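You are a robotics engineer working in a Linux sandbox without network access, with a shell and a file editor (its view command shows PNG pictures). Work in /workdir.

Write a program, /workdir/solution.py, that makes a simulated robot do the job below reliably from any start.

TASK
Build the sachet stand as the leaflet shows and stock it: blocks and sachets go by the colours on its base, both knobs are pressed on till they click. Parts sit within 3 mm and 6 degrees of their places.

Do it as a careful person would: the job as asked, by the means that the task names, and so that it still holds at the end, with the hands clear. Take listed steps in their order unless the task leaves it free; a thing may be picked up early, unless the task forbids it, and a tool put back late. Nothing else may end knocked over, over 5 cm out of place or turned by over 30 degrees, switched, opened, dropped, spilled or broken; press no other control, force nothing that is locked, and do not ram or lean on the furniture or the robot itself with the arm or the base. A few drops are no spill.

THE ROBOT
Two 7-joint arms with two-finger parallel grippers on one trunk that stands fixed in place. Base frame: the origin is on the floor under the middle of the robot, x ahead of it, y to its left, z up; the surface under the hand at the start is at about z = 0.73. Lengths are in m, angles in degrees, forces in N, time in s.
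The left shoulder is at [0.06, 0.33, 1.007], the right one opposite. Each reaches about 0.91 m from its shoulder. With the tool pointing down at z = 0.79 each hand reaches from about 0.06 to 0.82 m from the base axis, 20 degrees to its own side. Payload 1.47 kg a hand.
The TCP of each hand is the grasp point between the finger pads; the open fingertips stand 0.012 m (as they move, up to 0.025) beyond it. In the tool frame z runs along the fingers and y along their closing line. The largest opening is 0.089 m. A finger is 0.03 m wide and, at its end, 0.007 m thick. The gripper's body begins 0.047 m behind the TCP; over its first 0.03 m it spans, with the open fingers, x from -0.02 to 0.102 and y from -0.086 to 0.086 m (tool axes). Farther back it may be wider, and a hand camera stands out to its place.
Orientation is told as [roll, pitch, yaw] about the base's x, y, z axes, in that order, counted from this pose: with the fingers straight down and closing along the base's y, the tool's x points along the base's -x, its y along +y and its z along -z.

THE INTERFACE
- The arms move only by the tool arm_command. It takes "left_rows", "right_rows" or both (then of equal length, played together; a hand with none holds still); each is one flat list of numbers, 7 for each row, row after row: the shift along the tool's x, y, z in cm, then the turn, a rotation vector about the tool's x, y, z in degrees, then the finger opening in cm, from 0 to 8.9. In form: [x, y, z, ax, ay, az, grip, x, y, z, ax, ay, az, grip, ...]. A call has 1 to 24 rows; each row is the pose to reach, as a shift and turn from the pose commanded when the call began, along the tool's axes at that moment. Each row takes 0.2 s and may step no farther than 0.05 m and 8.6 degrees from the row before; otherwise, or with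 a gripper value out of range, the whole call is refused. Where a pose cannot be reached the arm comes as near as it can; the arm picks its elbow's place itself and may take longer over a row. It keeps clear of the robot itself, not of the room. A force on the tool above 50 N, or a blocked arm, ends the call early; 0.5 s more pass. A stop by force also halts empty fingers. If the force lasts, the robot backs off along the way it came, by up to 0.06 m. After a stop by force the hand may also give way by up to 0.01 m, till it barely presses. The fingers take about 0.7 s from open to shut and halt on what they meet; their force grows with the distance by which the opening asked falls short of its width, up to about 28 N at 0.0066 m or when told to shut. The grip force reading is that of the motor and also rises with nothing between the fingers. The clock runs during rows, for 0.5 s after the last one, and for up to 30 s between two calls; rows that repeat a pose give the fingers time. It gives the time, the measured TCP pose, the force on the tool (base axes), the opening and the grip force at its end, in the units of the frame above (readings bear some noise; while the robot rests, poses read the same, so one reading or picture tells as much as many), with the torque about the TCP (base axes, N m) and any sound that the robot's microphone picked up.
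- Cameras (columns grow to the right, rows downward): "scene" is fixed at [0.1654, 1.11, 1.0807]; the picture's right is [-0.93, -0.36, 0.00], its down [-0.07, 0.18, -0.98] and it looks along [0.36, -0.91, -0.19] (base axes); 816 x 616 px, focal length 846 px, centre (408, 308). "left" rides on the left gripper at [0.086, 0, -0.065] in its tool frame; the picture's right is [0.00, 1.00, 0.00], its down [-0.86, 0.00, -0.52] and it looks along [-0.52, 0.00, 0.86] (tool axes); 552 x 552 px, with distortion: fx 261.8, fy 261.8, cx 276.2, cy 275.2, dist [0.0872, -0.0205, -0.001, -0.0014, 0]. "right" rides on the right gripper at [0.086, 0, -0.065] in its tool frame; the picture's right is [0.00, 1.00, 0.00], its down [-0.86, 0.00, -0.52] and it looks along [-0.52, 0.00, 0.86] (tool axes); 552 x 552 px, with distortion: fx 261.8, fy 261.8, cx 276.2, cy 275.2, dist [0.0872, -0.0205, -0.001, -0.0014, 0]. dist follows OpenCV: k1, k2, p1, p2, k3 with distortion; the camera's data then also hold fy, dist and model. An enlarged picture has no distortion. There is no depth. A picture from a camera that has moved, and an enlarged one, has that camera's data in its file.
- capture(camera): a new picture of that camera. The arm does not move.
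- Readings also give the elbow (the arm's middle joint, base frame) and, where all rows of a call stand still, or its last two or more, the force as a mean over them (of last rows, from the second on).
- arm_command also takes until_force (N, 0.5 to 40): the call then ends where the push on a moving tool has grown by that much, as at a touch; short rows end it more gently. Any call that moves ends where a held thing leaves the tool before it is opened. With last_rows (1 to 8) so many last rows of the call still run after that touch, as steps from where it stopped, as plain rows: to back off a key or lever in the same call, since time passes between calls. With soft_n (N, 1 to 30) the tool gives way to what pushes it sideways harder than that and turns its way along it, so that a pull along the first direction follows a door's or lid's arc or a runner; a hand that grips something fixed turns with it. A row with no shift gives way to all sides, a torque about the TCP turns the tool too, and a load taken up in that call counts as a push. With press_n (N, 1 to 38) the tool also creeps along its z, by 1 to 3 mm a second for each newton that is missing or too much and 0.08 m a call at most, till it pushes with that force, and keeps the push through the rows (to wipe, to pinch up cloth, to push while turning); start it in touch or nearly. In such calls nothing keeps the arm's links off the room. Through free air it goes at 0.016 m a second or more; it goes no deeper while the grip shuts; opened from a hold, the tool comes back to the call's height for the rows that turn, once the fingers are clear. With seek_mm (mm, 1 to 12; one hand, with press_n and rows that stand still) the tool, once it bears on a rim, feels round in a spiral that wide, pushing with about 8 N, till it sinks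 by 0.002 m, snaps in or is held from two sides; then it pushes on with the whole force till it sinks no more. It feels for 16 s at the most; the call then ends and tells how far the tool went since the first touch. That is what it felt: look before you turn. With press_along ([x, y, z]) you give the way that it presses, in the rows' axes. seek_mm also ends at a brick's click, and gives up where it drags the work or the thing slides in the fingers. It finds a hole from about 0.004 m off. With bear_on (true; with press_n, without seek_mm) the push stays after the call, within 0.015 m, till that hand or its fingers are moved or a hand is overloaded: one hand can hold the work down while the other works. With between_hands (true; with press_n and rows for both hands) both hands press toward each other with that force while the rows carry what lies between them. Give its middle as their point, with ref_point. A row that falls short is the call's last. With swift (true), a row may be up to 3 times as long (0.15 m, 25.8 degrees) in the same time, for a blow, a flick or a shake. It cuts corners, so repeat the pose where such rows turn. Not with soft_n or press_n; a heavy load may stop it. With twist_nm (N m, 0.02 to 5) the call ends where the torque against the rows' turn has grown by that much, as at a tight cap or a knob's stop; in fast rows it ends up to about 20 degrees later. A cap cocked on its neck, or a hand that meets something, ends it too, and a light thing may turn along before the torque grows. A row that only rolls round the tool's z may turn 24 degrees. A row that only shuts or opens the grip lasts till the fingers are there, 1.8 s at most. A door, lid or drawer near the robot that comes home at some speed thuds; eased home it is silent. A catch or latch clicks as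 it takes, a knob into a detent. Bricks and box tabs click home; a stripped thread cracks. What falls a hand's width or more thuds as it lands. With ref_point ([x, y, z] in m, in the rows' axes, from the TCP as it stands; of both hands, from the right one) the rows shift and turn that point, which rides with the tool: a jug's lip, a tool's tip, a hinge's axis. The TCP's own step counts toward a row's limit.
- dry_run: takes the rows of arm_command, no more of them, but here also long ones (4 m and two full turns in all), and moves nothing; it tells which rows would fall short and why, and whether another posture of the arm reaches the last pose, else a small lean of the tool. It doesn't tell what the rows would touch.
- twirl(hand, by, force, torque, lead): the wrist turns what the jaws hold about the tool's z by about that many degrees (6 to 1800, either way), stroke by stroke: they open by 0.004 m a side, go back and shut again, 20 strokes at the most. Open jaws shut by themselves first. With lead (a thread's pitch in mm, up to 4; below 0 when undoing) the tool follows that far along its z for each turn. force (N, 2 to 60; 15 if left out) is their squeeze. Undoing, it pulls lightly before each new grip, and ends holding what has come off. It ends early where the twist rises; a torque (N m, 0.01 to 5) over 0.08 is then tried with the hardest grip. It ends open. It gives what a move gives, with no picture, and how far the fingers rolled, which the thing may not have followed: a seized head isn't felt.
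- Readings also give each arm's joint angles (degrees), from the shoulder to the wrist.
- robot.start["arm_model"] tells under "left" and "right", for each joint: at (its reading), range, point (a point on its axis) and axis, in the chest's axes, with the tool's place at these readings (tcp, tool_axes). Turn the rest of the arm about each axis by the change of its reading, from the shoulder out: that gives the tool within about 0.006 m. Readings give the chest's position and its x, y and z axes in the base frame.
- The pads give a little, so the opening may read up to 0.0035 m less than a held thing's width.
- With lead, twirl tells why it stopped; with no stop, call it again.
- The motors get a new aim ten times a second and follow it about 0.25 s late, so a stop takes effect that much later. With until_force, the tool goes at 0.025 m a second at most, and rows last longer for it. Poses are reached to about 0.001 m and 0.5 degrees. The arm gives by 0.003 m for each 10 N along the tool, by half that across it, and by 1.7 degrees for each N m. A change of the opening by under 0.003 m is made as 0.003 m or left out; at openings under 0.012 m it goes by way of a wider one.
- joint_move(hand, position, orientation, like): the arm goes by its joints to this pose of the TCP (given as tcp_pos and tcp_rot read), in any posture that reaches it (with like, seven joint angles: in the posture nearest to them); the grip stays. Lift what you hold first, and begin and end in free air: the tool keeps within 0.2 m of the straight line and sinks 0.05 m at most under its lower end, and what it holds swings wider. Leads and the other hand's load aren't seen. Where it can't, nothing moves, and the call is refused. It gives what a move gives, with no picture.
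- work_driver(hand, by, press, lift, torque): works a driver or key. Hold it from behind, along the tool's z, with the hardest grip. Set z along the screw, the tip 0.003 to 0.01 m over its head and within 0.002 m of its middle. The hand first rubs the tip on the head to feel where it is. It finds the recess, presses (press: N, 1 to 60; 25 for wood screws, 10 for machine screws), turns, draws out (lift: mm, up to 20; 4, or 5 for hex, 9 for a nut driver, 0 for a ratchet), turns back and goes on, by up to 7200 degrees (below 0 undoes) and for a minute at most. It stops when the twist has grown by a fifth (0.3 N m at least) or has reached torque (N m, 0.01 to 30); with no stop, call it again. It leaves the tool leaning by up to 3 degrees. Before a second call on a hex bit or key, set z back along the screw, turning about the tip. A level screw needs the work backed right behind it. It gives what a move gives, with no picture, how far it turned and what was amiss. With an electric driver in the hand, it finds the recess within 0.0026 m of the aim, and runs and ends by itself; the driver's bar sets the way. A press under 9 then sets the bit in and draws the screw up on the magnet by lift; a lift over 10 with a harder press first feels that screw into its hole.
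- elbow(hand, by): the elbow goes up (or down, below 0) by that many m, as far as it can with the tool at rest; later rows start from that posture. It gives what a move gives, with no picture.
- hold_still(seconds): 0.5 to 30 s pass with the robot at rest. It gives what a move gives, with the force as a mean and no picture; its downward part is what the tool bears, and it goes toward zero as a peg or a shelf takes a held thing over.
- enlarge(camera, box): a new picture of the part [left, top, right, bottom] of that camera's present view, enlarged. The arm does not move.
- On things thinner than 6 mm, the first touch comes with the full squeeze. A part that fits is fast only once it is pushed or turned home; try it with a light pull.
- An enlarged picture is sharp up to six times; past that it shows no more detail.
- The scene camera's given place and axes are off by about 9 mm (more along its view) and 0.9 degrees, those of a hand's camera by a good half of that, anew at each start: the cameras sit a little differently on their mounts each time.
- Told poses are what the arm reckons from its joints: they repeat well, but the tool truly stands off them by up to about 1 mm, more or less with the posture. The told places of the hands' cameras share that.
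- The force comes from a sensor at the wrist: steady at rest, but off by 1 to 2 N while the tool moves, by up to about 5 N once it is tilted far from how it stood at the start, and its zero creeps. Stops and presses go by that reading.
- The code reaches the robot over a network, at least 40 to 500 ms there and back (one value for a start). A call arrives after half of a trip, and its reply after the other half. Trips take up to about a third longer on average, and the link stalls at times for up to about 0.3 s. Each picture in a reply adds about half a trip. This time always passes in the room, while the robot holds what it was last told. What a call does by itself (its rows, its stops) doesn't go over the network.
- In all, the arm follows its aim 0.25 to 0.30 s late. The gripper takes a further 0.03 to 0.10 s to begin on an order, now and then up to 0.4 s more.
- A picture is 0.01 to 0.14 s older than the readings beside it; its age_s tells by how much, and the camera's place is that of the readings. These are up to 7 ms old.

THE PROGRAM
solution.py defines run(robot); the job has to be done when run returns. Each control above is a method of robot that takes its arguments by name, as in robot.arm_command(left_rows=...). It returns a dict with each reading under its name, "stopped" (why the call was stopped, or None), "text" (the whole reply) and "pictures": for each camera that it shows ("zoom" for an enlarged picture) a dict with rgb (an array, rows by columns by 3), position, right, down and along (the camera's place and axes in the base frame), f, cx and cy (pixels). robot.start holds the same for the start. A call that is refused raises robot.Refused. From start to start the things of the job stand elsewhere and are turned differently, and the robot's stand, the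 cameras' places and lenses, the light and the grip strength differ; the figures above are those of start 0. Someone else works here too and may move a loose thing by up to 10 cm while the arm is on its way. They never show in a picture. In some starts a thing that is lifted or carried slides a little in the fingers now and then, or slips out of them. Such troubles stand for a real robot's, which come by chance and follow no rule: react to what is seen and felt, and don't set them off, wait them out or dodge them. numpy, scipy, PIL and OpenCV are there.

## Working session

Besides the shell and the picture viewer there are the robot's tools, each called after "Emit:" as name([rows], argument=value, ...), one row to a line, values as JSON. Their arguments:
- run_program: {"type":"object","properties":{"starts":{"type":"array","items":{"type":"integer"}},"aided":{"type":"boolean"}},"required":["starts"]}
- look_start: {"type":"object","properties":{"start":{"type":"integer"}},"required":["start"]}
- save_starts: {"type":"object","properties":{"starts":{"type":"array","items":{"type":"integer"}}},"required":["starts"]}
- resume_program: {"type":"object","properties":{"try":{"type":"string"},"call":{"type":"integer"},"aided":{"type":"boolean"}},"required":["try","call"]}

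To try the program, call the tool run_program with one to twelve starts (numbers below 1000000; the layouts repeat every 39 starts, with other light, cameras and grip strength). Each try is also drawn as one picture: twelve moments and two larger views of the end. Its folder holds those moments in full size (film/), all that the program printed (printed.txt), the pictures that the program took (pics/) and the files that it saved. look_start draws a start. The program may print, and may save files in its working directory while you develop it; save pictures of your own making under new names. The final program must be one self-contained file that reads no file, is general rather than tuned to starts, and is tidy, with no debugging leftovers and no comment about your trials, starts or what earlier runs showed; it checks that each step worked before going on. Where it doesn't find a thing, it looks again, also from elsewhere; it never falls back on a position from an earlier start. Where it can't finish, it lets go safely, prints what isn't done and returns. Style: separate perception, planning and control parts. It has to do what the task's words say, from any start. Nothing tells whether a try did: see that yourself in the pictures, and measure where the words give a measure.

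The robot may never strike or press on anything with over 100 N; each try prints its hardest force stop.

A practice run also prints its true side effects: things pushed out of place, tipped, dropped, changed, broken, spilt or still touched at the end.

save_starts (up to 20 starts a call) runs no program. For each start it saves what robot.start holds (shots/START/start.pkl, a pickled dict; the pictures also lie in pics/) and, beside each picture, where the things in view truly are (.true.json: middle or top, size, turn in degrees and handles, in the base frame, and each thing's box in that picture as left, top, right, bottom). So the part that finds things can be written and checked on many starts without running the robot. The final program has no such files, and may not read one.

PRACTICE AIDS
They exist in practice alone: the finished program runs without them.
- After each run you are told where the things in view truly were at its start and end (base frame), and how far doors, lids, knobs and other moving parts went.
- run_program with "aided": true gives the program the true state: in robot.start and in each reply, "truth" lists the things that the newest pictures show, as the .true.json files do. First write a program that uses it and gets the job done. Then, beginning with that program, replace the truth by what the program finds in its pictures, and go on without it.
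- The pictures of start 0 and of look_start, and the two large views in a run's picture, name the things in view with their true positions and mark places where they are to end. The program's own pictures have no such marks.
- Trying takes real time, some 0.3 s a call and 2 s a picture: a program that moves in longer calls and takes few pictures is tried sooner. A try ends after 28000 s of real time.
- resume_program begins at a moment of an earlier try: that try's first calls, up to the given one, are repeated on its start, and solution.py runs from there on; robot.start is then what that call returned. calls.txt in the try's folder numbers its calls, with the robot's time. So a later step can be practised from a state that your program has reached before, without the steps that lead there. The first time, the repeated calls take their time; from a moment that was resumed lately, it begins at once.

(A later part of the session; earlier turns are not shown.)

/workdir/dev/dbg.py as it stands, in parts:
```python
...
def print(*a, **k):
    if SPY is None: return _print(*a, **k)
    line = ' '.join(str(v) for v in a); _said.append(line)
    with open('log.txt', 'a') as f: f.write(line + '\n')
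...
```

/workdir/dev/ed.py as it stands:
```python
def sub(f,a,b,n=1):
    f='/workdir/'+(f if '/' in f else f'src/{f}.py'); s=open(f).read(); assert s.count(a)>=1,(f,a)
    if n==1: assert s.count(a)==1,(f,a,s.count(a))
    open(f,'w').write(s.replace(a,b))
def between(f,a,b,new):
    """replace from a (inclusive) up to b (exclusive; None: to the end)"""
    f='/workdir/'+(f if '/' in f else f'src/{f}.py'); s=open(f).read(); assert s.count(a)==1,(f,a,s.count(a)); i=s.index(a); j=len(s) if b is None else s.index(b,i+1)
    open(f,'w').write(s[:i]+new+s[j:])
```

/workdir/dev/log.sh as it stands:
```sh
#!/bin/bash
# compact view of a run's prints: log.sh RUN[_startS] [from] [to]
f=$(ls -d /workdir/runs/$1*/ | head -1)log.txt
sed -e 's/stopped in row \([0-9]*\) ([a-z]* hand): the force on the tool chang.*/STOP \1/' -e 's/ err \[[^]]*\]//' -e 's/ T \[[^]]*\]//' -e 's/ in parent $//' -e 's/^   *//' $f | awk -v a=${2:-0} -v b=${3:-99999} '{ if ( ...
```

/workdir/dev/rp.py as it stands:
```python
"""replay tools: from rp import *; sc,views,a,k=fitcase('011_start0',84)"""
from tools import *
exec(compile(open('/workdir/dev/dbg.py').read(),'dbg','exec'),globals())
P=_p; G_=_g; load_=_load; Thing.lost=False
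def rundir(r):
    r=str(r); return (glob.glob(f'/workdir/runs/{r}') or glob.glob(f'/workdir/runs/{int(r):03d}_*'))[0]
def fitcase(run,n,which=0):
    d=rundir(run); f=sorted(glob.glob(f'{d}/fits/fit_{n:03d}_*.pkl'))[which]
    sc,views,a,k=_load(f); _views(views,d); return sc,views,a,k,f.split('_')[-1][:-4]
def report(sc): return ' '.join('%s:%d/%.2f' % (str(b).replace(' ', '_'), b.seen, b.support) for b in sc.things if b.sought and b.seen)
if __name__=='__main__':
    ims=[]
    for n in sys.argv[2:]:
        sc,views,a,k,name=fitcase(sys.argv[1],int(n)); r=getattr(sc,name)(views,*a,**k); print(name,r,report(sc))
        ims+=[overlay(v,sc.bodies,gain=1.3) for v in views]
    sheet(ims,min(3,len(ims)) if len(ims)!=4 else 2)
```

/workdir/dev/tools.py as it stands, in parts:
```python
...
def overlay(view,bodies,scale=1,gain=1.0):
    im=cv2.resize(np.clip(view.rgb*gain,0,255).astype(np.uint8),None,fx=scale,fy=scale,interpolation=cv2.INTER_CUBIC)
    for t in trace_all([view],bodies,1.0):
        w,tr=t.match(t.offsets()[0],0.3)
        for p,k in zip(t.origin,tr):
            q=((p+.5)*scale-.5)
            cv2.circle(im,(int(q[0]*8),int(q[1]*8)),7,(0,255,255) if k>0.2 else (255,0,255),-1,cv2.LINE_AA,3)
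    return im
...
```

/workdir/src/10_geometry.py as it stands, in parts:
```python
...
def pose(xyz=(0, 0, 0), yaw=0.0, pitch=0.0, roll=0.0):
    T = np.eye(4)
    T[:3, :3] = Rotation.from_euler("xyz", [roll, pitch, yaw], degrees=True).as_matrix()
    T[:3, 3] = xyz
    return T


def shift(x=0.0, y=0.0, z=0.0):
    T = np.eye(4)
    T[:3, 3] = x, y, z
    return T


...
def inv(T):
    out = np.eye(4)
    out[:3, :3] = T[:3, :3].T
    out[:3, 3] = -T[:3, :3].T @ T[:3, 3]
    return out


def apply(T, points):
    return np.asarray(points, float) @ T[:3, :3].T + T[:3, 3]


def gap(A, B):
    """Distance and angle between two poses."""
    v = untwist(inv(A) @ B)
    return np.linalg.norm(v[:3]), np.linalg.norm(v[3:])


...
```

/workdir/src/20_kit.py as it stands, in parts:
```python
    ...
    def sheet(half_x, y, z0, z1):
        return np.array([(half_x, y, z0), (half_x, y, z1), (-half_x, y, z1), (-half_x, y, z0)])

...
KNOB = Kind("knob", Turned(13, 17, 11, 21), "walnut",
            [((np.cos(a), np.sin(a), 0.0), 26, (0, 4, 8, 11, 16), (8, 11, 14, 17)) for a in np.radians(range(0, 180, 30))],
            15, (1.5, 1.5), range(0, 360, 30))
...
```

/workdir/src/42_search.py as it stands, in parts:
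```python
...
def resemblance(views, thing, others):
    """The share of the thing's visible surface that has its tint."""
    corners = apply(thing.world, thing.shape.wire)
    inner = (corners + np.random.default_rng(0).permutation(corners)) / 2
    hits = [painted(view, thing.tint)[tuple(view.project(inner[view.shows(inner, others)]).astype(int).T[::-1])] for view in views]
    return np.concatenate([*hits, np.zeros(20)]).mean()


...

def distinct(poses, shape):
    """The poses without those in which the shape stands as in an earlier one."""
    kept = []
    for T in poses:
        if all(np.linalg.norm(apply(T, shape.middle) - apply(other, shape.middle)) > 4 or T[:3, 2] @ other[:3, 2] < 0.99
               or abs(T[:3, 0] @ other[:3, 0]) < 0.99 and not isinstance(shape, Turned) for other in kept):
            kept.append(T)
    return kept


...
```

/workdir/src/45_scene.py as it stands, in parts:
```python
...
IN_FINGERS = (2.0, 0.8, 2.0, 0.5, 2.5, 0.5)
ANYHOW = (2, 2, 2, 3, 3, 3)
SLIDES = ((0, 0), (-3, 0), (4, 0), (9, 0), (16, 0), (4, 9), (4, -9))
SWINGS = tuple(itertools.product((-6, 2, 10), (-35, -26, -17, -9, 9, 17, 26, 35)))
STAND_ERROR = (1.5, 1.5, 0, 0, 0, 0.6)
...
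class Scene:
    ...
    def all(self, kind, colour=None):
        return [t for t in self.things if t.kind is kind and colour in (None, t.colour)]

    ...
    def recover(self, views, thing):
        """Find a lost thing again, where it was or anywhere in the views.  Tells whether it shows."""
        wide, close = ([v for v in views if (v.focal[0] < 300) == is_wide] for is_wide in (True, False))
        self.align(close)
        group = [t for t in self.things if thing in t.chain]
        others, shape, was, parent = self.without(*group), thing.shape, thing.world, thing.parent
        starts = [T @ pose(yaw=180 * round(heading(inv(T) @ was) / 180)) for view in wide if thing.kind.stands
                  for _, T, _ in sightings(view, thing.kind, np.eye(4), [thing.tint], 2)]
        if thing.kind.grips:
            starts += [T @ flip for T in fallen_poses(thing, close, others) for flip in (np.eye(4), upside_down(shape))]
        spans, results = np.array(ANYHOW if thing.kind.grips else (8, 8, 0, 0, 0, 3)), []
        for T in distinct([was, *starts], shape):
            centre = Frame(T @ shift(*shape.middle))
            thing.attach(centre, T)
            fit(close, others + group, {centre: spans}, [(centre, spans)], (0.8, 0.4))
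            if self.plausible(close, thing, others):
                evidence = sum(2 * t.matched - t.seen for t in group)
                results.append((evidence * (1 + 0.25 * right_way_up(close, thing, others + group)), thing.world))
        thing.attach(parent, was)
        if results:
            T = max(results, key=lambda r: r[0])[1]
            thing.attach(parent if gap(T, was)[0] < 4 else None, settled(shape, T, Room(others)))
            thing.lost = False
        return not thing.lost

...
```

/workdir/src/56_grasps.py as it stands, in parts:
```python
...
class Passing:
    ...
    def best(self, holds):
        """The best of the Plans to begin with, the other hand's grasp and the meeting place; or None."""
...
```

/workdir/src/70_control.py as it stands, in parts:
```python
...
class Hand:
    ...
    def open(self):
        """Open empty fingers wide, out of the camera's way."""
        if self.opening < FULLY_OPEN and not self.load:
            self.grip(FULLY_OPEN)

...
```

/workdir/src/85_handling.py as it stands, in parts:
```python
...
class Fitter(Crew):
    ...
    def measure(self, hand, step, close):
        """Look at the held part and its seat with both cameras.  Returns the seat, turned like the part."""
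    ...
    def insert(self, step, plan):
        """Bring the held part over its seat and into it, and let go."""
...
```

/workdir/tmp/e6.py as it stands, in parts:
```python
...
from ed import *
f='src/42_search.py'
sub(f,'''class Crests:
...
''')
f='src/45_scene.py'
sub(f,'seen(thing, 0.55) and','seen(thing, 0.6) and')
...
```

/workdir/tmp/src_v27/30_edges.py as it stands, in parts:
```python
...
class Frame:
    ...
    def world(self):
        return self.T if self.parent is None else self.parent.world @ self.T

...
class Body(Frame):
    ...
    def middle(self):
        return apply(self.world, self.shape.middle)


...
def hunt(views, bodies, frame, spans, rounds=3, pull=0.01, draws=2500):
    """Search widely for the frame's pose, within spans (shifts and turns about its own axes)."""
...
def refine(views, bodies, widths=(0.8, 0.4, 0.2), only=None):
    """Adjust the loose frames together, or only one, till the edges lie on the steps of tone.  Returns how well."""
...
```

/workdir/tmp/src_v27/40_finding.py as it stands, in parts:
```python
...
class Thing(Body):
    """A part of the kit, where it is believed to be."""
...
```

View /workdir/tmp/m.png

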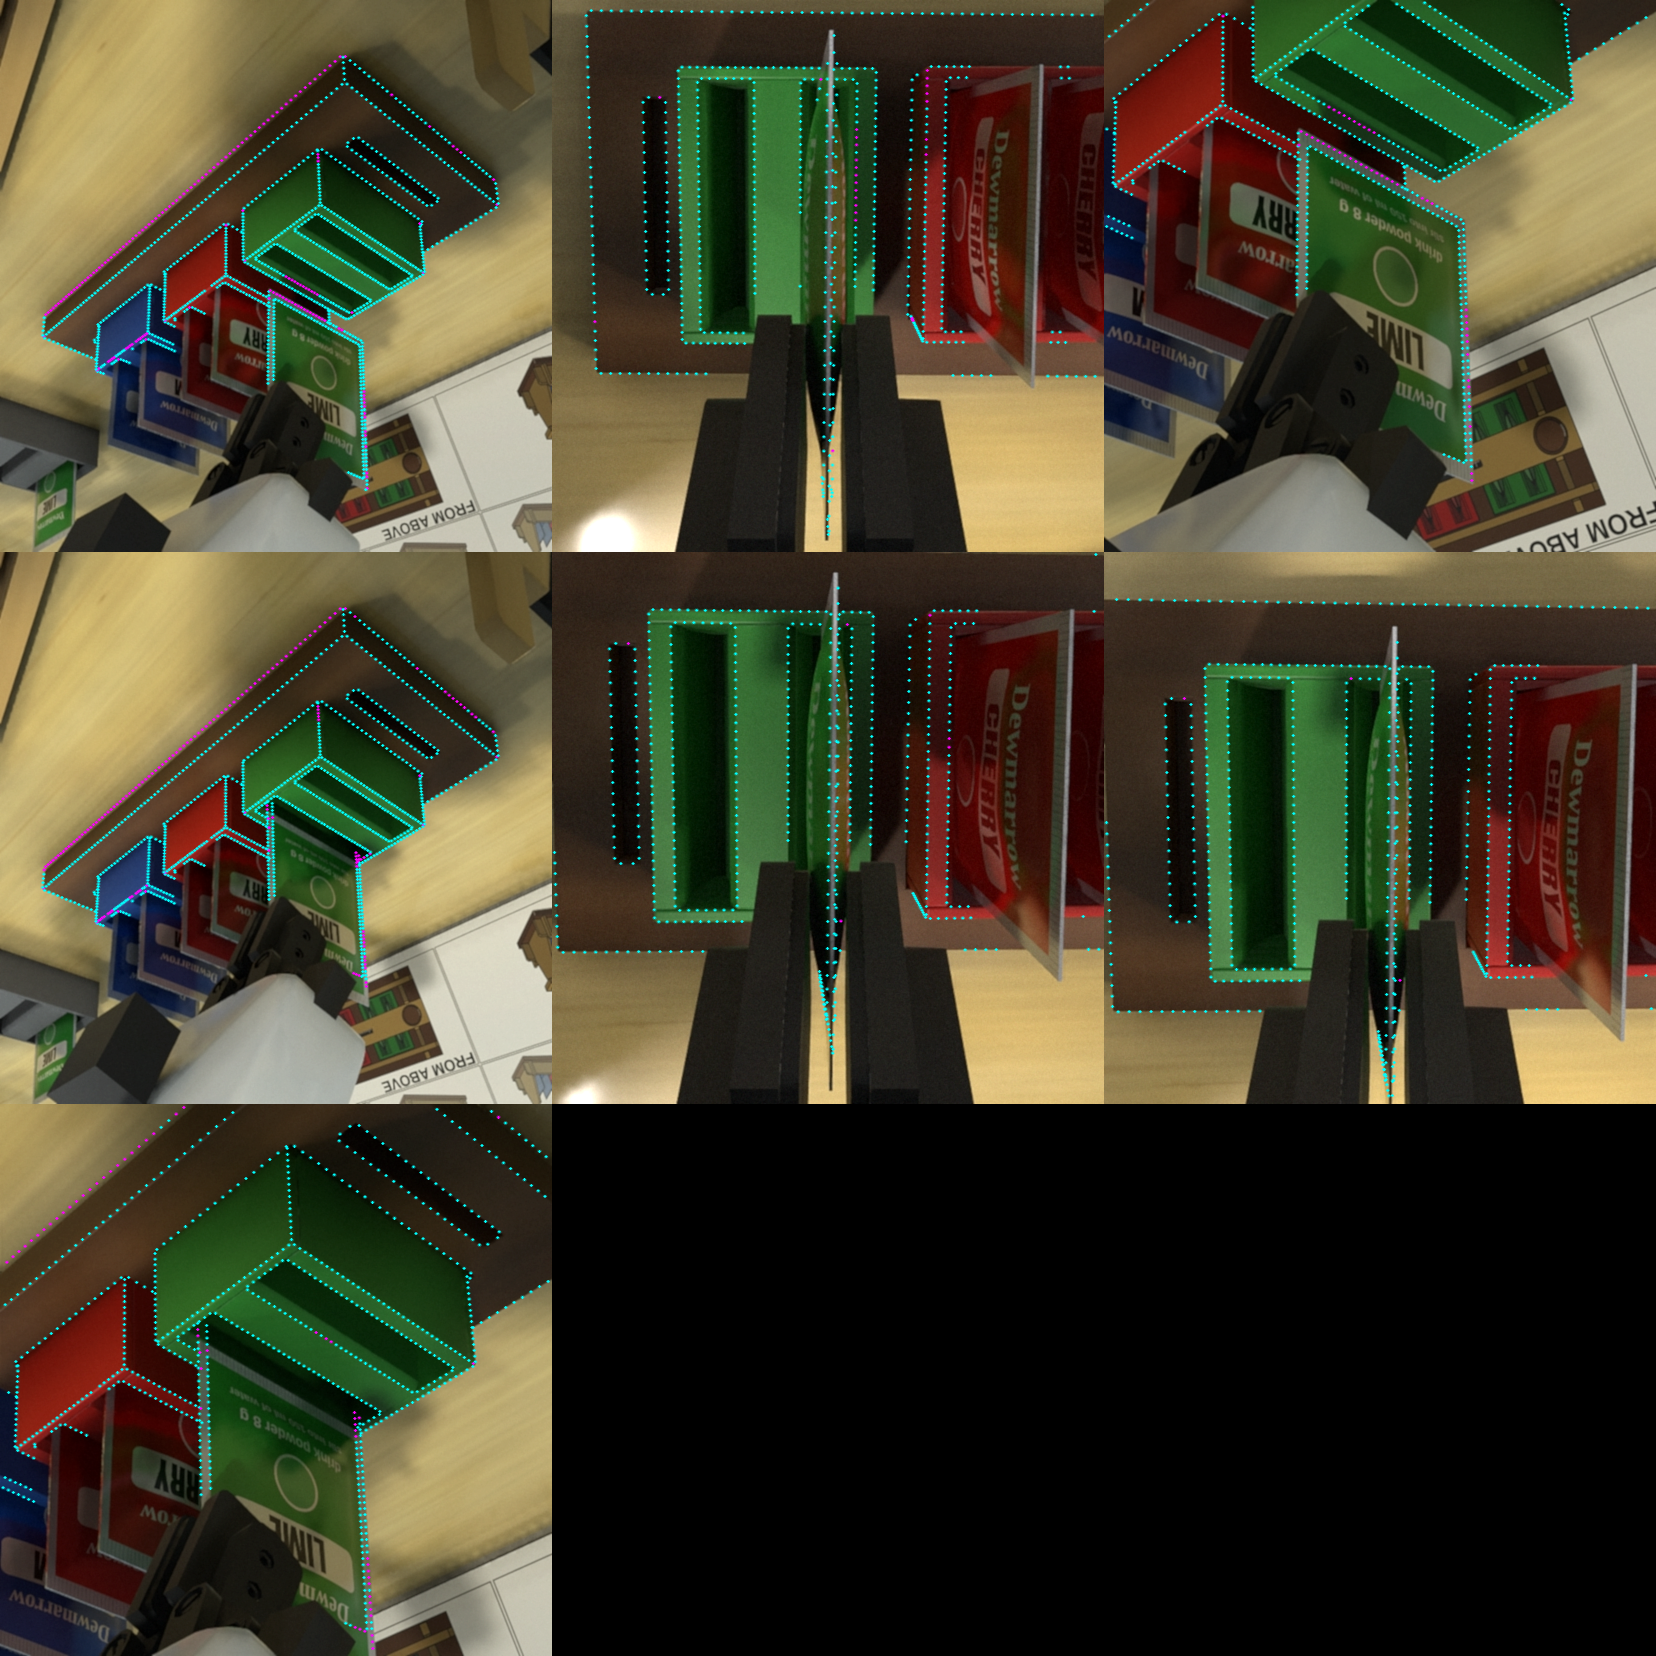

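```bash
cd /workdir; cat > dev/t17.py <<'E'
import re,glob,sys,numpy as np
num=r'\(([-\d. ]+)\| ([-\d. ]+)\)'
for d in sorted(sum((glob.glob(f'/workdir/runs/{r}_*') for r in sys.argv[1:]),[])):
    cur=None; rows=[]
    for l in open(d+'/log.txt'):
        if l.startswith('=='): cur=dict(name=l.split()[3]+' '+l.split()[4],call=l.split()[1],ev=[]); rows.append(cur)
        elif cur is None: continue
        elif '_measure' in l: n=l.split()[0][4:7]
        elif l.strip().startswith('miss'):
            h=re.findall(num,l)[1]; cur['ev'].append(('m',n,np.array((h[0]+h[1]).split(),float)))
        elif l.strip().startswith('low'):
            h=re.findall(num,l)[0]; cur['ev'].append(('l',None,float(h[0].split()[2])))
    for r in rows:
        ms=[e for e in r['ev'] if e[0]=='m']
        jump=any(np.linalg.norm((a[2]-b[2])[[0,2]])>2.5 for a,b in zip(ms,ms[1:]))
        if jump or len(ms)>2: print(d.split('/')[-1],r['call'],r['name'],' '.join('%s(%.0f %.0f %.0f°)'%(e[1],e[2][0],e[2][2],e[2][4]) if e[0]=='m' else 'L%.0f'%e[2] for e in r['ev'])[:200])
E
./py dev/t17.py 029 031 032
```

```text
029_start18 #286 end board 297(1 -1 -0°) 302(1 -1 -1°) L9 L9 L9 L9 L9 L9 L9 L9 L9 L9 317(1 -1 -1°) L11 L11 L8 L1
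029_start19 #131 blue sachet 144(-0 1 0°) 149(-1 1 0°) L32 155(-1 1 0°) L0
029_start23 #151 red sachet 163(0 1 -0°) 168(-0 1 -0°) L32 174(-0 1 -0°) L0
029_start24 #197 green sachet 208(-5 12 -0°) 213(-4 7 -1°) L0
031_start26 #234 green sachet 246(-2 -1 -0°) 251(-2 -0 -1°) L25 257(-3 -2 9°) L26 263(-4 -3 17°) L0
031_start28 #170 red sachet 181(-1 1 0°) 186(-1 1 0°) L32 192(-2 2 0°) L0
031_start30 #303 end board 315(-1 -0 0°) 320(-0 -0 -0°) L9 L9 L9 L9 L10 L10 L9 L9 L10 L9 335(-1 -0 2°) L9 L9 L10 L10 L9 L10 L10 L9 L9 L9 350(-1 -0 4°) L10 L10 L10 L10 L10 L10 L10 L10 L10 L10 381(-2 0 -0°) 386(-1 0 -0°) L8 L1
031_start33 #336 side rail 349(1 -2 -0°) 355(2 -2 0°) L16 L16 L16 L16 L16 L15 L16 L15 L15 L15 371(1 -3 6°) L15 L15 L14 L14 L14 L14 L13 L13 L5 L3
031_start36 #381 top bar 394(3 1 0°) 401(3 1 0°) L27 L27 L27 L27 L27 L27 L27 L27 L27 L27 418(3 1 0°) L0
032_start42 #290 side rail 301(5 -5 0°) 308(0 -1 -0°) L3
032_start46 #219 green sachet 230(0 2 -0°) 235(-0 2 -0°) L24 241(-1 -0 10°) L1
032_start46 #294 side rail 305(-1 -4 -0°) 311(-2 -5 -1°) L28 L24 L24 L23 L23 L23 L23 L24 L24 L24 327(-2 -5 -1°) L30 L29 L26 L23 L23 L3
032_start49 #204 red sachet 216(-1 2 -0°) 221(-4 7 1°) L-4
032_start50 #304 side rail 316(-4 -3 -1°) 323(-3 -3 -0°) L51 L50 L49 L49 L48 L48 L47 L47 L37 L33 340(-5 -4 -1°) L52 L52 L52 L51 L50 L48 L48 L50 L30 L30 357(-4 -3 -1°) L50 L47 L31 L24 L23 L23 L23 L23 L23 L23 389(-2 6 -4°) 396(-3
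032_start50 #480 side rail 505(-3 -5 10°) 541(2 -1 -2°) 548(2 -1 -2°) L3
032_start52 #172 red sachet 184(-1 0 0°) 189(-3 6 1°) L27 195(-2 1 -1°) L1
032_start52 #201 red sachet 214(-1 1 -0°) 219(-4 6 0°) L-4
032_start52 #225 green sachet 238(-1 1 -0°) 243(-5 8 -2°) L11 249(-4 10 15°) L24 255(-3 2 12°) L24 261(-4 3 22°) L38
```

```bash
cd /workdir; nproc; free -g | head -2; cat dev/tools.py; dev/log.sh 031_start26 234 264 | grep -E "^==|^--|miss|low|#" | cut -c1-130; dev/log.sh 032_start46 219 243 | grep -E "^==|^--|miss|low|#" | cut -c1-130
```

```text
2
               total        used        free      shared  buff/cache   available
Mem:               3           0           2           0           0           3
import glob,pickle,sys,os,json,time
def load(upto='99'):
    src=''.join(open(f).read()+'\n\n' for f in sorted(glob.glob('/workdir/src/*.py')) if os.path.basename(f)[:2]<=upto)
    return src
exec(compile(load(os.environ.get('UPTO','99')),'src','exec'),globals())
np.set_printoptions(suppress=True,linewidth=200,precision=2)
def overlay(view,bodies,scale=1,gain=1.0):
    im=cv2.resize(np.clip(view.rgb*gain,0,255).astype(np.uint8),None,fx=scale,fy=scale,interpolation=cv2.INTER_CUBIC)
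    for t in trace_all([view],bodies,1.0):
        w,tr=t.match(t.offsets()[0],0.3)
        for p,k in zip(t.origin,tr):
            q=((p+.5)*scale-.5)
            cv2.circle(im,(int(q[0]*8),int(q[1]*8)),7,(0,255,255) if k>0.2 else (255,0,255),-1,cv2.LINE_AA,3)
    return im
def sheet(ims,cols,path='tmp/m.png',scale=1):
    ims=[cv2.resize(i,None,fx=scale,fy=scale,interpolation=cv2.INTER_AREA) if scale!=1 else i for i in ims]
    h=max(i.shape[0] for i in ims);w=max(i.shape[1] for i in ims);r=(len(ims)+cols-1)//cols
    M=np.zeros((h*r,w*cols,3),np.uint8)
    for k,i in enumerate(ims): M[k//cols*h:k//cols*h+i.shape[0],k%cols*w:k%cols*w+i.shape[1]]=i
    cv2.imwrite(path,M[...,::-1])
def fit_dims(make,dims,free,views,T,others=(),widths=(0.8,0.5,0.3,0.2,0.2),spread=(5,5,0.01,0.01,0.01,5)):
    """fit named dimensions of a shape together with its pose; cameras fixed"""
    dims=dict(dims); body=Body(make(**dims),T,spread)
    for width in widths:
        for it in range(2):
            body.shape=make(**dims); rows=[];rhs=[]
            for t in trace_all(views,[body,*others],3*width,body):
                o,bb,bc=t.offsets(); ways,trust=t.match(o,width)
                eye=apply(inv(body.T),t.view.T[:3,3])
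                P0=body.shape.outline(eye)[0]
                from scipy.spatial import cKDTree
                idx=cKDTree(P0).query(t.points)[1]; cols=[]
                for k in free:
                    P1=make(**{**dims,k:dims[k]+1e-4}).outline(eye)[0]
                    if len(P1)!=len(P0): P1=2*P0-make(**{**dims,k:dims[k]-1e-4}).outline(eye)[0]
                    cols.append((((P1-P0)[idx]/1e-4)*bb[:,:3]).sum(1))
                w=np.sqrt(trust)/t.width(width)/2
                rows.append(np.c_[bb,np.array(cols).T.reshape(t.count,-1)]*w[:,None]); rhs.append(ways*w)
            A=np.vstack(rows);b=np.concatenate(rhs); st=np.r_[1/np.array(spread,float)**2,np.full(len(free),.3)]
            C=np.linalg.inv(A.T@A+np.diag(st)); g=A.T@b; g[:6]-=st[:6]*untwist(inv(body.prior)@body.T); x=C@g
            body.T=body.T@twist(x[:6])
            for k,d in zip(free,x[6:]): dims[k]+=d
    body.shape=make(**dims)
    print('pose',body.T[:3,3],heading(body.T).round(2),'lean',lean(body.T).round(2),' '.join(f'{k}={dims[k]:.2f}±{s:.2f}' for k,s in zip(free,np.sqrt(np.diag(C))[6:])))
    return dims,body
MOUNT0={'left':Frame(twist([1.89,-0.31,7.52,0.36,-0.22,-0.09])),'right':Frame(twist([-3.42,1.37,-2,-0.31,0.01,0.19]))}
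def getlog(run):
    log=pickle.load(open(glob.glob(f'/workdir/runs/{run:03d}_*/log.pkl')[0],'rb')); return log
def rect(view,O,U,V,ur,vr,S,gamma=.75,tick=10):
    """rectify: image right = U, image up = V"""
    u,v=np.meshgrid(np.arange(ur[0]*S,ur[1]*S)/S,np.arange(vr[1]*S,vr[0]*S,-1)/S)
    X=np.array(O,float)+u[...,None]*np.array(U,float)+v[...,None]*np.array(V,float)
    im=cv2.remap(view.rgb,view.project(X).astype(np.float32),None,cv2.INTER_CUBIC); im=(255*(im/255.)**gamma).astype(np.uint8)
    g=im.copy()
    for k in range(int(np.ceil(ur[0]/tick))*tick,int(ur[1]),tick):
        x=int((k-ur[0])*S); g[:,x]=(0,255,255); cv2.putText(im,str(k),(x+2,12),0,.38,(255,0,0));cv2.putText(g,str(k),(x+2,12),0,.38,(255,0,0))
    for k in range(int(np.ceil(vr[0]/tick))*tick+tick,int(vr[1]),tick):
        y=int((vr[1]-k)*S); g[y]=(0,255,255); cv2.putText(im,str(k),(0,y-2),0,.38,(255,0,0));cv2.putText(g,str(k),(0,y-2),0,.38,(255,0,0))
    return cv2.addWeighted(im,.7,g,.3,0)
== #234 459s green sachet right tilt 30 w6 bite 28 at (-13 0 87) z(0.50 -0.00 -0.87) open 24 cost 5.0 sites 2 (0.1s)
#239 468s r [ 732.8 -246.   822.5] F [0.2, 0.0, -0.1] w 0.024  
#240 shut w 6.4 f 27.7 F [ 0.2  0.  -0.2]
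#241 472s r [ 733.  -246.4  858.5] F [-0.2, -0.2, -0.4] w 0.0064  
-- #241 472s insert right tilt 30 open/drop (13.4, 0) cost 2.1 (0.2s)
miss (-3.3 1.6 53.0 | 2.2 0.2 -0.2) hold (-2.3 0.2 -0.6 | 2.1 -0.2 1.3) drift (-1.6 0.6 1.1 | -0.0 -0.0 -0.0) (-0.3 1.1 0.0 | -0.1
#247 483s r [657.9 123.  870.7] F [-0.2, 0.3, 0.3] w 0.0064  
miss (0.2 -0.5 37.0 | 0.3 0.5 -0.1) hold (-1.9 0.3 -0.2 | 2.1 -0.6 1.4) drift (-1.7 0.9 0.9 | 0.1 0.0 -0.0) (-0.3 1.3 -0.1 | -0.2 
#252 488s r [657.8 124.1 859. ] F [-0.3, 0.4, 0.5] w 0.0064 STOP 11  
low (0.3 -0.2 25.4 | -0.2 0.2 -0.1)
miss (9.5 0.1 39.7 | -0.9 -9.1 -0.1) hold (-2.9 0.2 -2.0 | 1.2 8.7 1.3) drift (-1.7 0.7 0.9 | 0.1 0.0 -0.0) (-0.3 1.3 -0.1 | -0.2 
#258 494s r [661.7 123.2 858.7] F [-0.8, 0.2, 1.1] w 0.0064 STOP 12  
low (0.2 0.7 26.2 | -0.0 -0.3 -0.1)
miss (9.7 -1.4 38.2 | -1.3 -8.6 -0.1) hold (-4.0 0.1 -3.2 | -0.0 17.0 0.7) drift (-1.4 0.9 1.1 | 0.1 -0.1 -0.1) (-0.1 1.3 -0.0 | -
#264 503s r [666.4 121.7 832. ] F [-0.3, 0.2, 1.2] w 0.0064 STOP 23  
low (0.3 0.7 0.1 | 0.1 -0.1 0.3)
== #219 401s green sachet right tilt 20 w6 bite 23 at (-5 0 89) z(0.34 -0.00 -0.94) open 24 cost 2.9 sites 2 (0.6s)
#224 412s r [ 682.6 -241.2  825. ] F [0.2, 0.4, 0.0] w 0.0241  
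#225 shut w 6.1 f 25.8 F [0.6 0.3 0.1]
#226 417s r [ 682.9 -240.7  860.6] F [0.1, 0.4, 0.1] w 0.0061  
-- #226 417s insert right tilt 20 open/drop (13.4, 0) cost 1.6 (0.1s)
miss (-0.2 3.2 53.4 | 3.0 0.4 -0.6) hold (0.1 0.5 2.1 | 2.8 -0.2 1.4) drift (-1.1 -0.1 0.4 | 0.0 -0.1 0.0) (-0.8 0.6 0.0 | -0.1 -0
#231 428s r [614.1 130.7 871.5] F [-0.6, -0.5, 0.8] w 0.0061  
miss (1.0 -0.5 35.9 | 0.0 0.1 -0.1) hold (-0.1 0.5 2.3 | 2.9 -0.4 1.4) drift (-0.9 -0.0 0.2 | 0.1 -0.2 0.0) (-0.9 0.6 -0.2 | -0.1 
#236 437s r [613.7 131.  860. ] F [-1.3, -0.8, 1.8] w 0.0061 STOP 11  
low (0.6 -0.2 24.4 | 0.0 0.1 -0.1)
miss (11.8 -2.2 40.4 | -1.6 -10.4 0.9) hold (-0.7 0.3 -0.4 | 1.6 10.1 0.3) drift (-1.1 -0.1 0.4 | 0.1 -0.1 0.0) (-0.9 0.6 -0.2 | -
#242 448s r [618.6 130.7 834.6] F [-0.6, -0.6, 0.8] w 0.0061 STOP 23  
low (1.0 0.2 0.7 | 0.0 -0.3 0.2)
```

```bash
cd /workdir; cat > dev/t18.py <<'E'
from rp import *
ims=[]
for run,n in (('031_start26',251),('032_start46',235)):
    sc,views,a,k,name=fitcase(run,n); r=sc.measure(views,*a); print(report(sc))
    ims+=[overlay(v,sc.bodies,scale=1.5,gain=1.3) for v in views[2:]]
sheet(ims,2)
E
./py dev/t18.py
```

```text
base:930/0.87 green_sachet:602/0.92 red_block:433/0.91 green_block:564/0.95 blue_block:112/0.95
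base:975/0.87 green_sachet:617/0.80 red_block:388/0.96 green_block:711/0.97 blue_block:88/0.89
```

View /workdir/tmp/m.png

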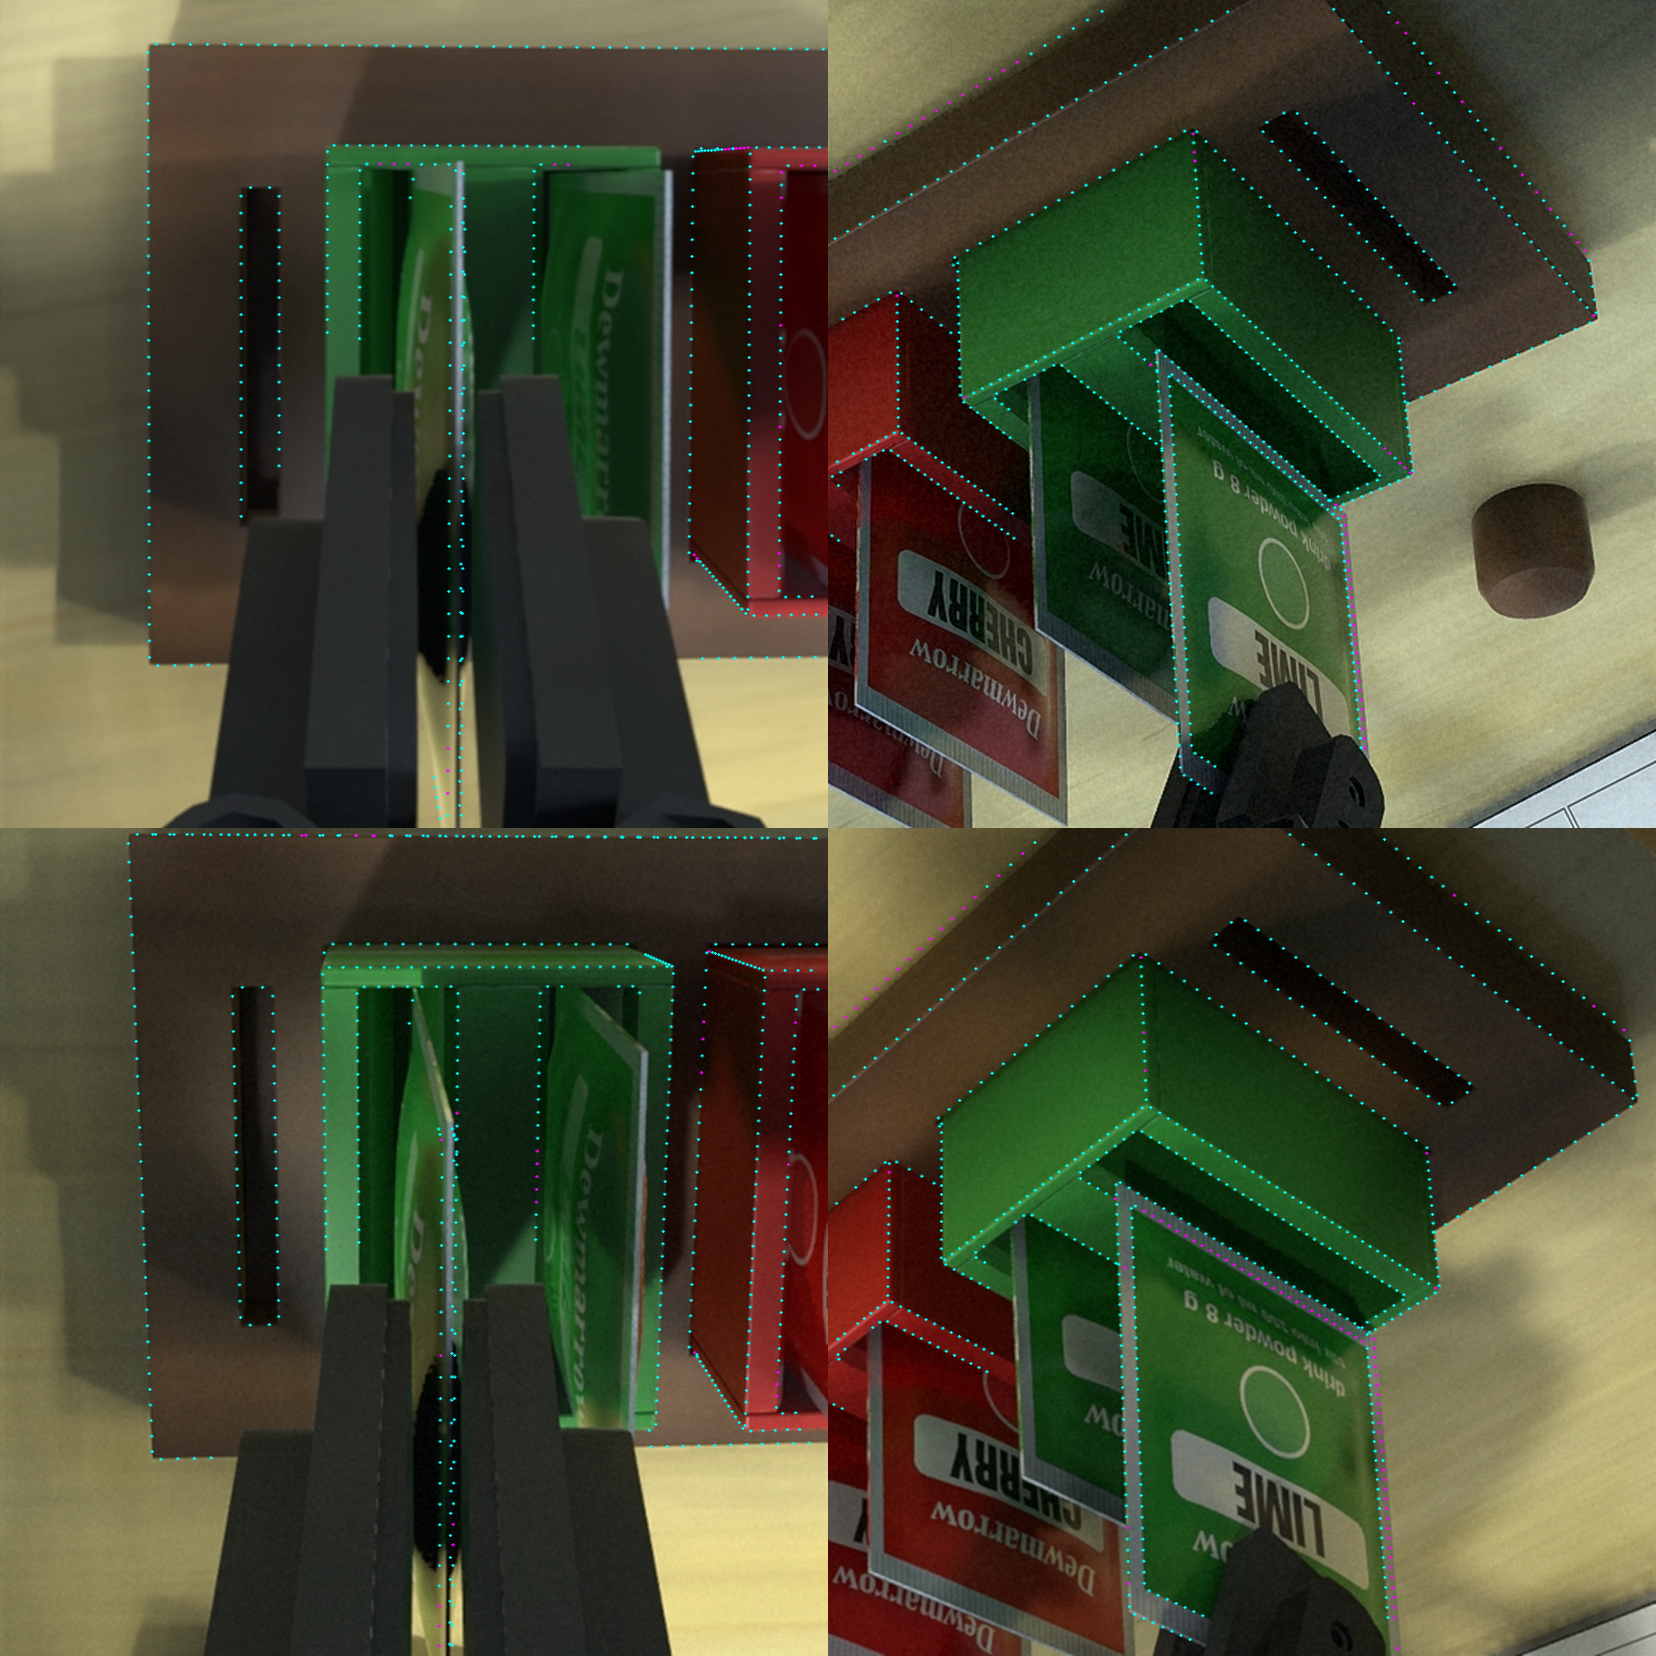

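```bash
cd /workdir; grep -l "search knob" runs/0[12]*/log.txt runs/03*/log.txt | while read f; do echo $(dirname $f | xargs basename) $(awk '/search knob/{s=1} s&&/_recover/{printf "%s:%s ", substr($1,5,3), $NF} /^==|fitted/{s=0}' $f); done; du -sh runs; df -h /workdir | tail -1
```

```text
027_start0 462:True 519:True
027_start4 495:True
027_start8 583:True 642:True
029_start18 453:True
031_start35 414:True
032_start38 132:True
032_start40 138:True
032_start41 447:False 465:False 487:False 508:False 528:False 548:False 565:False
032_start49 120:True
8.7G	runs
/dev/vda        252G   11G   71G  13% /
```

```bash
cd /workdir; cat > dev/t19.py <<'E'
from rp import *
cases=[('032_start41',447),('032_start41',465),('032_start41',487),('027_start0',462),('027_start0',519),('027_start4',495),('027_start8',583),('027_start8',642),('029_start18',453),('031_start35',414)]
for run,n in cases:
    sc,views,a,k,name=fitcase(run,n); th=a[0]; cand=[]; pl=Scene.plausible
    def spy(s,v,t,o):
        r=pl(s,v,t,o); cand.append((2*t.matched-t.seen,'%s axis %s sup %.2f seen %d res %.2f %s'%(t.middle.round(),t.world[:3,2],t.support,t.seen,resemblance(v,t,o),r))); return r
    Scene.plausible=spy; t=time.time()
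    r=sc.recover(views,th); Scene.plausible=pl
    print(run,n,r,th.middle,th.world[:3,2],'%.1fs'%(time.time()-t),len(cand))
    for e,l in sorted(cand,key=lambda c:-c[0])[:3]: print('    ',e,l)
E
./py dev/t19.py
```

```text
032_start41 447 False [762.46 -99.67 926.34] [0. 0. 1.] 6.9s 24
     43 [ 811. -198.  748.] axis [-0.21  0.1   0.97] sup 0.55 seen 463 res 0.98 False
     27 [ 812. -198.  749.] axis [-0.15  0.11  0.98] sup 0.53 seen 461 res 0.98 False
     0 [ 944. -212.  740.] axis [0. 0. 1.] sup 0.00 seen 0 res 0.00 False
032_start41 465 False [762.46 -99.67 926.34] [0. 0. 1.] 6.2s 23
     47 [ 813. -201.  743.] axis [-0.07  0.06  1.  ] sup 0.58 seen 291 res 0.97 False
     27 [771. 149. 735.] axis [0.89 0.01 0.46] sup 0.56 seen 227 res 0.78 False
     23 [771. 113. 735.] axis [ 0.89 -0.01  0.46] sup 0.55 seen 225 res 0.73 False
032_start41 487 False [762.46 -99.67 926.34] [0. 0. 1.] 6.5s 24
     36 [ 811. -199.  743.] axis [-0.04 -0.11  0.99] sup 0.54 seen 484 res 0.97 False
     13 [ 811. -198.  743.] axis [ 0.45 -0.06  0.89] sup 0.51 seen 491 res 0.97 False
     4 [ 810. -200.  741.] axis [-0.26 -0.13 -0.96] sup 0.50 seen 420 res 0.98 False
027_start0 462 True [698.21 127.49 740.5 ] [-0. -0.  1.] 6.4s 17
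     258 [698. 127. 740.] axis [-0.01 -0.02  1.  ] sup 0.76 seen 488 res 0.98 True
     6 [850. 166. 772.] axis [ 0.84  0.09 -0.53] sup 0.51 seen 238 res 0.16 False
     0 [718.  35. 741.] axis [-0.01 -0.03  1.  ] sup 0.00 seen 0 res 0.00 False
027_start0 519 True [717.62  36.11 740.5 ] [-0. -0.  1.] 7.0s 22
     230 [718.  36. 740.] axis [-0.02 -0.03  1.  ] sup 0.75 seen 462 res 0.98 True
     61 [857.  23. 785.] axis [-0.91  0.01  0.41] sup 0.63 seen 241 res 0.58 False
     40 [853. -18. 779.] axis [-0.83  0.01  0.55] sup 0.58 seen 240 res 0.49 False
027_start4 495 True [684.37  82.52 740.5 ] [ 0. -0.  1.] 6.6s 22
     295 [684.  83. 741.] axis [ 0.02 -0.01  1.  ] sup 0.80 seen 487 res 0.98 True
     0 [ 380. -372.  740.] axis [0. 0. 1.] sup 0.00 seen 0 res 0.00 False
     0 [ 428. -474.  740.] axis [0. 0. 1.] sup 0.00 seen 0 res 0.00 False
027_start8 583 True [684.27  93.47 740.5 ] [-0. -0.  1.] 6.3s 19
     288 [684.  93. 741.] axis [-0.   -0.03  1.  ] sup 0.80 seen 488 res 0.98 True
     26 [819.  14. 795.] axis [-0.88 -0.01  0.48] sup 0.60 seen 132 res 0.41 False
     5 [820.  -5. 796.] axis [ 0.82  0.04 -0.57] sup 0.52 seen 101 res 0.41 False
027_start8 642 True [659.45  12.99 740.5 ] [-0. -0.  1.] 6.6s 23
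     299 [659.  13. 741.] axis [-0.01 -0.02  1.  ] sup 0.81 seen 487 res 0.98 True
     290 [659.  13. 741.] axis [ 0.02 -0.03  1.  ] sup 0.80 seen 488 res 0.98 True
     118 [657.  13. 737.] axis [-0.3   0.09 -0.95] sup 0.65 seen 384 res 0.98 False
029_start18 453 True [ 445.61 -107.14  740.5 ] [-0.  0.  1.] 5.7s 20
     338 [ 446. -107.  741.] axis [-0.01  0.03  1.  ] sup 0.84 seen 490 res 0.98 True
     202 [ 446. -107.  736.] axis [ 0.01 -0.04 -1.  ] sup 0.76 seen 384 res 0.98 False
     27 [550.  50. 805.] axis [ 0.09 -0.99  0.11] sup 0.57 seen 201 res 0.07 False
031_start35 414 True [ 584.71 -147.79  901.08] [0.26 0.05 0.96] 6.7s 23
     331 [ 585. -148.  901.] axis [0.26 0.05 0.96] sup 0.84 seen 489 res 0.98 True
     26 [ 581. -160.  789.] axis [ 0.04 -1.   -0.07] sup 0.57 seen 196 res 0.94 False
     13 [ 581. -160.  789.] axis [-0.03  1.    0.06] sup 0.53 seen 201 res 0.94 False
```

```bash
cd /workdir; rm -rf tmp/src_v32; cp -r src tmp/src_v32; cat > tmp/e.py <<'E'
import sys; sys.path.insert(0,'dev')
from ed import *
sub('42_search','''def distinct(poses, shape):''','''def rolled_poses(thing, views, bodies, poses):
    """The ways in which a round part may rest at the places where these poses show its tint best."""
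    middle, places = thing.shape.middle, []
    for T in sorted(poses, key=lambda T: -resemblance(views, Thing(thing.kind, T), bodies)):
        if all(np.linalg.norm(apply(T, middle) - place) > 12 for place in places):
            places.append(apply(T, middle))
    turns = [(0, 0), (0, 180), *((yaw, 90) for yaw in range(0, 360, 30))]
    return [pose(place, *turn) @ shift(*-middle) for place in places[:3] for turn in turns]


def distinct(poses, shape):''')
sub('45_scene','''        spans, results = np.array(ANYHOW if thing.kind.grips else (8, 8, 0, 0, 0, 3)), []
''','''        spans, results = np.array(ANYHOW if thing.kind.grips else (8, 8, 0, 0, 0, 3)), []
        if thing.kind is KNOB:
            starts, spans = starts + rolled_poses(thing, close, others, starts), np.array(ROLLING)
''')
sub('45_scene','''ANYHOW = (2, 2, 2, 3, 3, 3)
''','''ANYHOW = (2, 2, 2, 3, 3, 3)
ROLLING = (5, 5, 5, 14, 14, 0)
''')
E
python3 tmp/e.py; ./py dev/t19.py
```

```text
032_start41 447 True [ 812.54 -198.76  743.  ] [-0.16  0.99  0.  ] 14.2s 65
     288 [ 813. -199.  742.] axis [-0.16  0.99  0.01] sup 0.81 seen 462 res 0.98 True
     287 [ 813. -199.  742.] axis [-0.16  0.99  0.02] sup 0.81 seen 463 res 0.98 True
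     281 [ 813. -199.  742.] axis [-0.16  0.99  0.02] sup 0.80 seen 461 res 0.98 True
032_start41 465 True [ 812.6  -200.26  740.97] [-0.13  0.99  0.  ] 13.2s 63
     214 [ 813. -200.  741.] axis [-0.13  0.99  0.  ] sup 0.85 seen 308 res 0.97 True
     127 [ 813. -201.  742.] axis [ 0.17 -0.98  0.14] sup 0.72 seen 291 res 0.97 True
     123 [ 813. -201.  742.] axis [ 0.12 -0.98  0.13] sup 0.71 seen 289 res 0.97 True
032_start41 487 True [ 812.46 -199.18  743.  ] [-0.15  0.99  0.  ] 13.0s 65
     245 [ 812. -199.  743.] axis [-0.15  0.99  0.02] sup 0.76 seen 465 res 0.98 True
     211 [ 813. -199.  742.] axis [-0.18  0.98  0.05] sup 0.73 seen 467 res 0.98 True
     164 [ 813. -200.  742.] axis [ 0.15 -0.99 -0.02] sup 0.68 seen 466 res 0.98 True
027_start0 462 True [698.21 127.51 740.5 ] [-0. -0.  1.] 13.7s 57
     265 [698. 128. 740.] axis [-0.01 -0.02  1.  ] sup 0.77 seen 489 res 0.98 True
     172 [698. 128. 735.] axis [ 0.03  0.07 -1.  ] sup 0.74 seen 360 res 0.98 False
     73 [852. 168. 769.] axis [ 0.85  0.23 -0.47] sup 0.81 seen 117 res 0.20 False
027_start0 519 True [717.61  36.15 740.5 ] [-0. -0.  1.] 14.6s 63
     238 [718.  36. 740.] axis [-0.02 -0.04  1.  ] sup 0.76 seen 462 res 0.98 True
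     188 [718.  36. 734.] axis [ 0.03  0.04 -1.  ] sup 0.78 seen 336 res 0.98 False
     49 [853. -28. 777.] axis [ 0.87  0.07 -0.49] sup 0.60 seen 257 res 0.26 False
027_start4 495 True [684.44  82.46 740.5 ] [ 0. -0.  1.] 14.0s 63
     289 [684.  82. 741.] axis [ 0.01 -0.    1.  ] sup 0.80 seen 487 res 0.98 True
     162 [685.  82. 735.] axis [ 0.04 -0.01 -1.  ] sup 0.72 seen 360 res 0.98 False
     10 [685.  83. 739.] axis [ 0.78 -0.62 -0.  ] sup 0.51 seen 458 res 0.98 False
027_start8 583 True [684.29  93.46 740.5 ] [-0. -0.  1.] 13.3s 59
     290 [684.  93. 741.] axis [-0.01 -0.03  1.  ] sup 0.80 seen 488 res 0.98 True
     180 [684.  93. 735.] axis [ 0.01  0.04 -1.  ] sup 0.75 seen 360 res 0.98 False
     54 [819.  18. 789.] axis [-0.99  0.01 -0.15] sup 0.95 seen 60 res 0.50 False
027_start8 642 True [659.45  13.06 740.5 ] [-0. -0.  1.] 13.5s 63
     320 [659.  13. 741.] axis [-0.01 -0.03  1.  ] sup 0.83 seen 490 res 0.98 True
     306 [659.  13. 741.] axis [-0.01 -0.02  1.  ] sup 0.81 seen 488 res 0.98 True
     190 [660.  12. 735.] axis [ 0.03 -0.03 -1.  ] sup 0.76 seen 360 res 0.98 False
029_start18 453 True [ 445.6  -107.13  740.5 ] [-0.  0.  1.] 12.1s 57
     342 [ 446. -107.  741.] axis [-0.01  0.03  1.  ] sup 0.85 seen 490 res 0.98 True
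     198 [ 446. -108.  736.] axis [ 0.   -0.07 -1.  ] sup 0.76 seen 374 res 0.98 False
     31 [546.  50. 808.] axis [ 0.33 -0.91  0.23] sup 0.57 seen 211 res 0.13 False
031_start35 414 True [ 584.68 -147.74  901.15] [0.29 0.03 0.96] 13.6s 61
     356 [ 585. -148.  901.] axis [0.29 0.03 0.96] sup 0.86 seen 488 res 0.98 True
     351 [ 585. -148.  901.] axis [0.29 0.03 0.96] sup 0.86 seen 489 res 0.98 True
     112 [ 585. -148.  898.] axis [-0.1  0.  -1. ] sup 0.63 seen 434 res 0.98 True
```

```bash
cd /workdir; cat > dev/t20.py <<'E'
from rp import *
import sys
g=globals()
def hunt_from(views, bodies, frame, starts, spans):
    results = []
    for k, T in enumerate([frame.T, *starts]):
        frame.T = T.copy()
        if k: hunt(views, bodies, frame, spans, 2)
        if not any(max(gap(frame.T, other)) < 0.7 for _, other in results):
            frame.prior = frame.T.copy()
            s=refine(views, bodies, (0.6, 0.3), frame); th=[b for b in bodies if frame in b.chain][0]
            results.append((s * (1.0 if k else 1.04), frame.T))
            if s>0.85*max(r[0] for r in results): print('    k',k,P(inv(T0)@frame.T),'score %.3f total %.0f seen %d matched %d'%(s,s*(th.seen+30),th.seen,th.matched))
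    frame.T = max(results, key=lambda r: r[0])[1]
    frame.prior = frame.T.copy()
for run,n in (('032_start52',243),('032_start52',219),('032_start52',189),('032_start49',221),('029_start24',208),('029_start24',213)):
    sc,views,a,k,name=fitcase(run,n); T0=a[0].parent.T.copy(); print(run,n); r=sc.measure(views,*a)
E
./py dev/t20.py
```

```text
032_start52 243
032_start52 219
032_start52 189
032_start49 221
029_start24 208
029_start24 213
```

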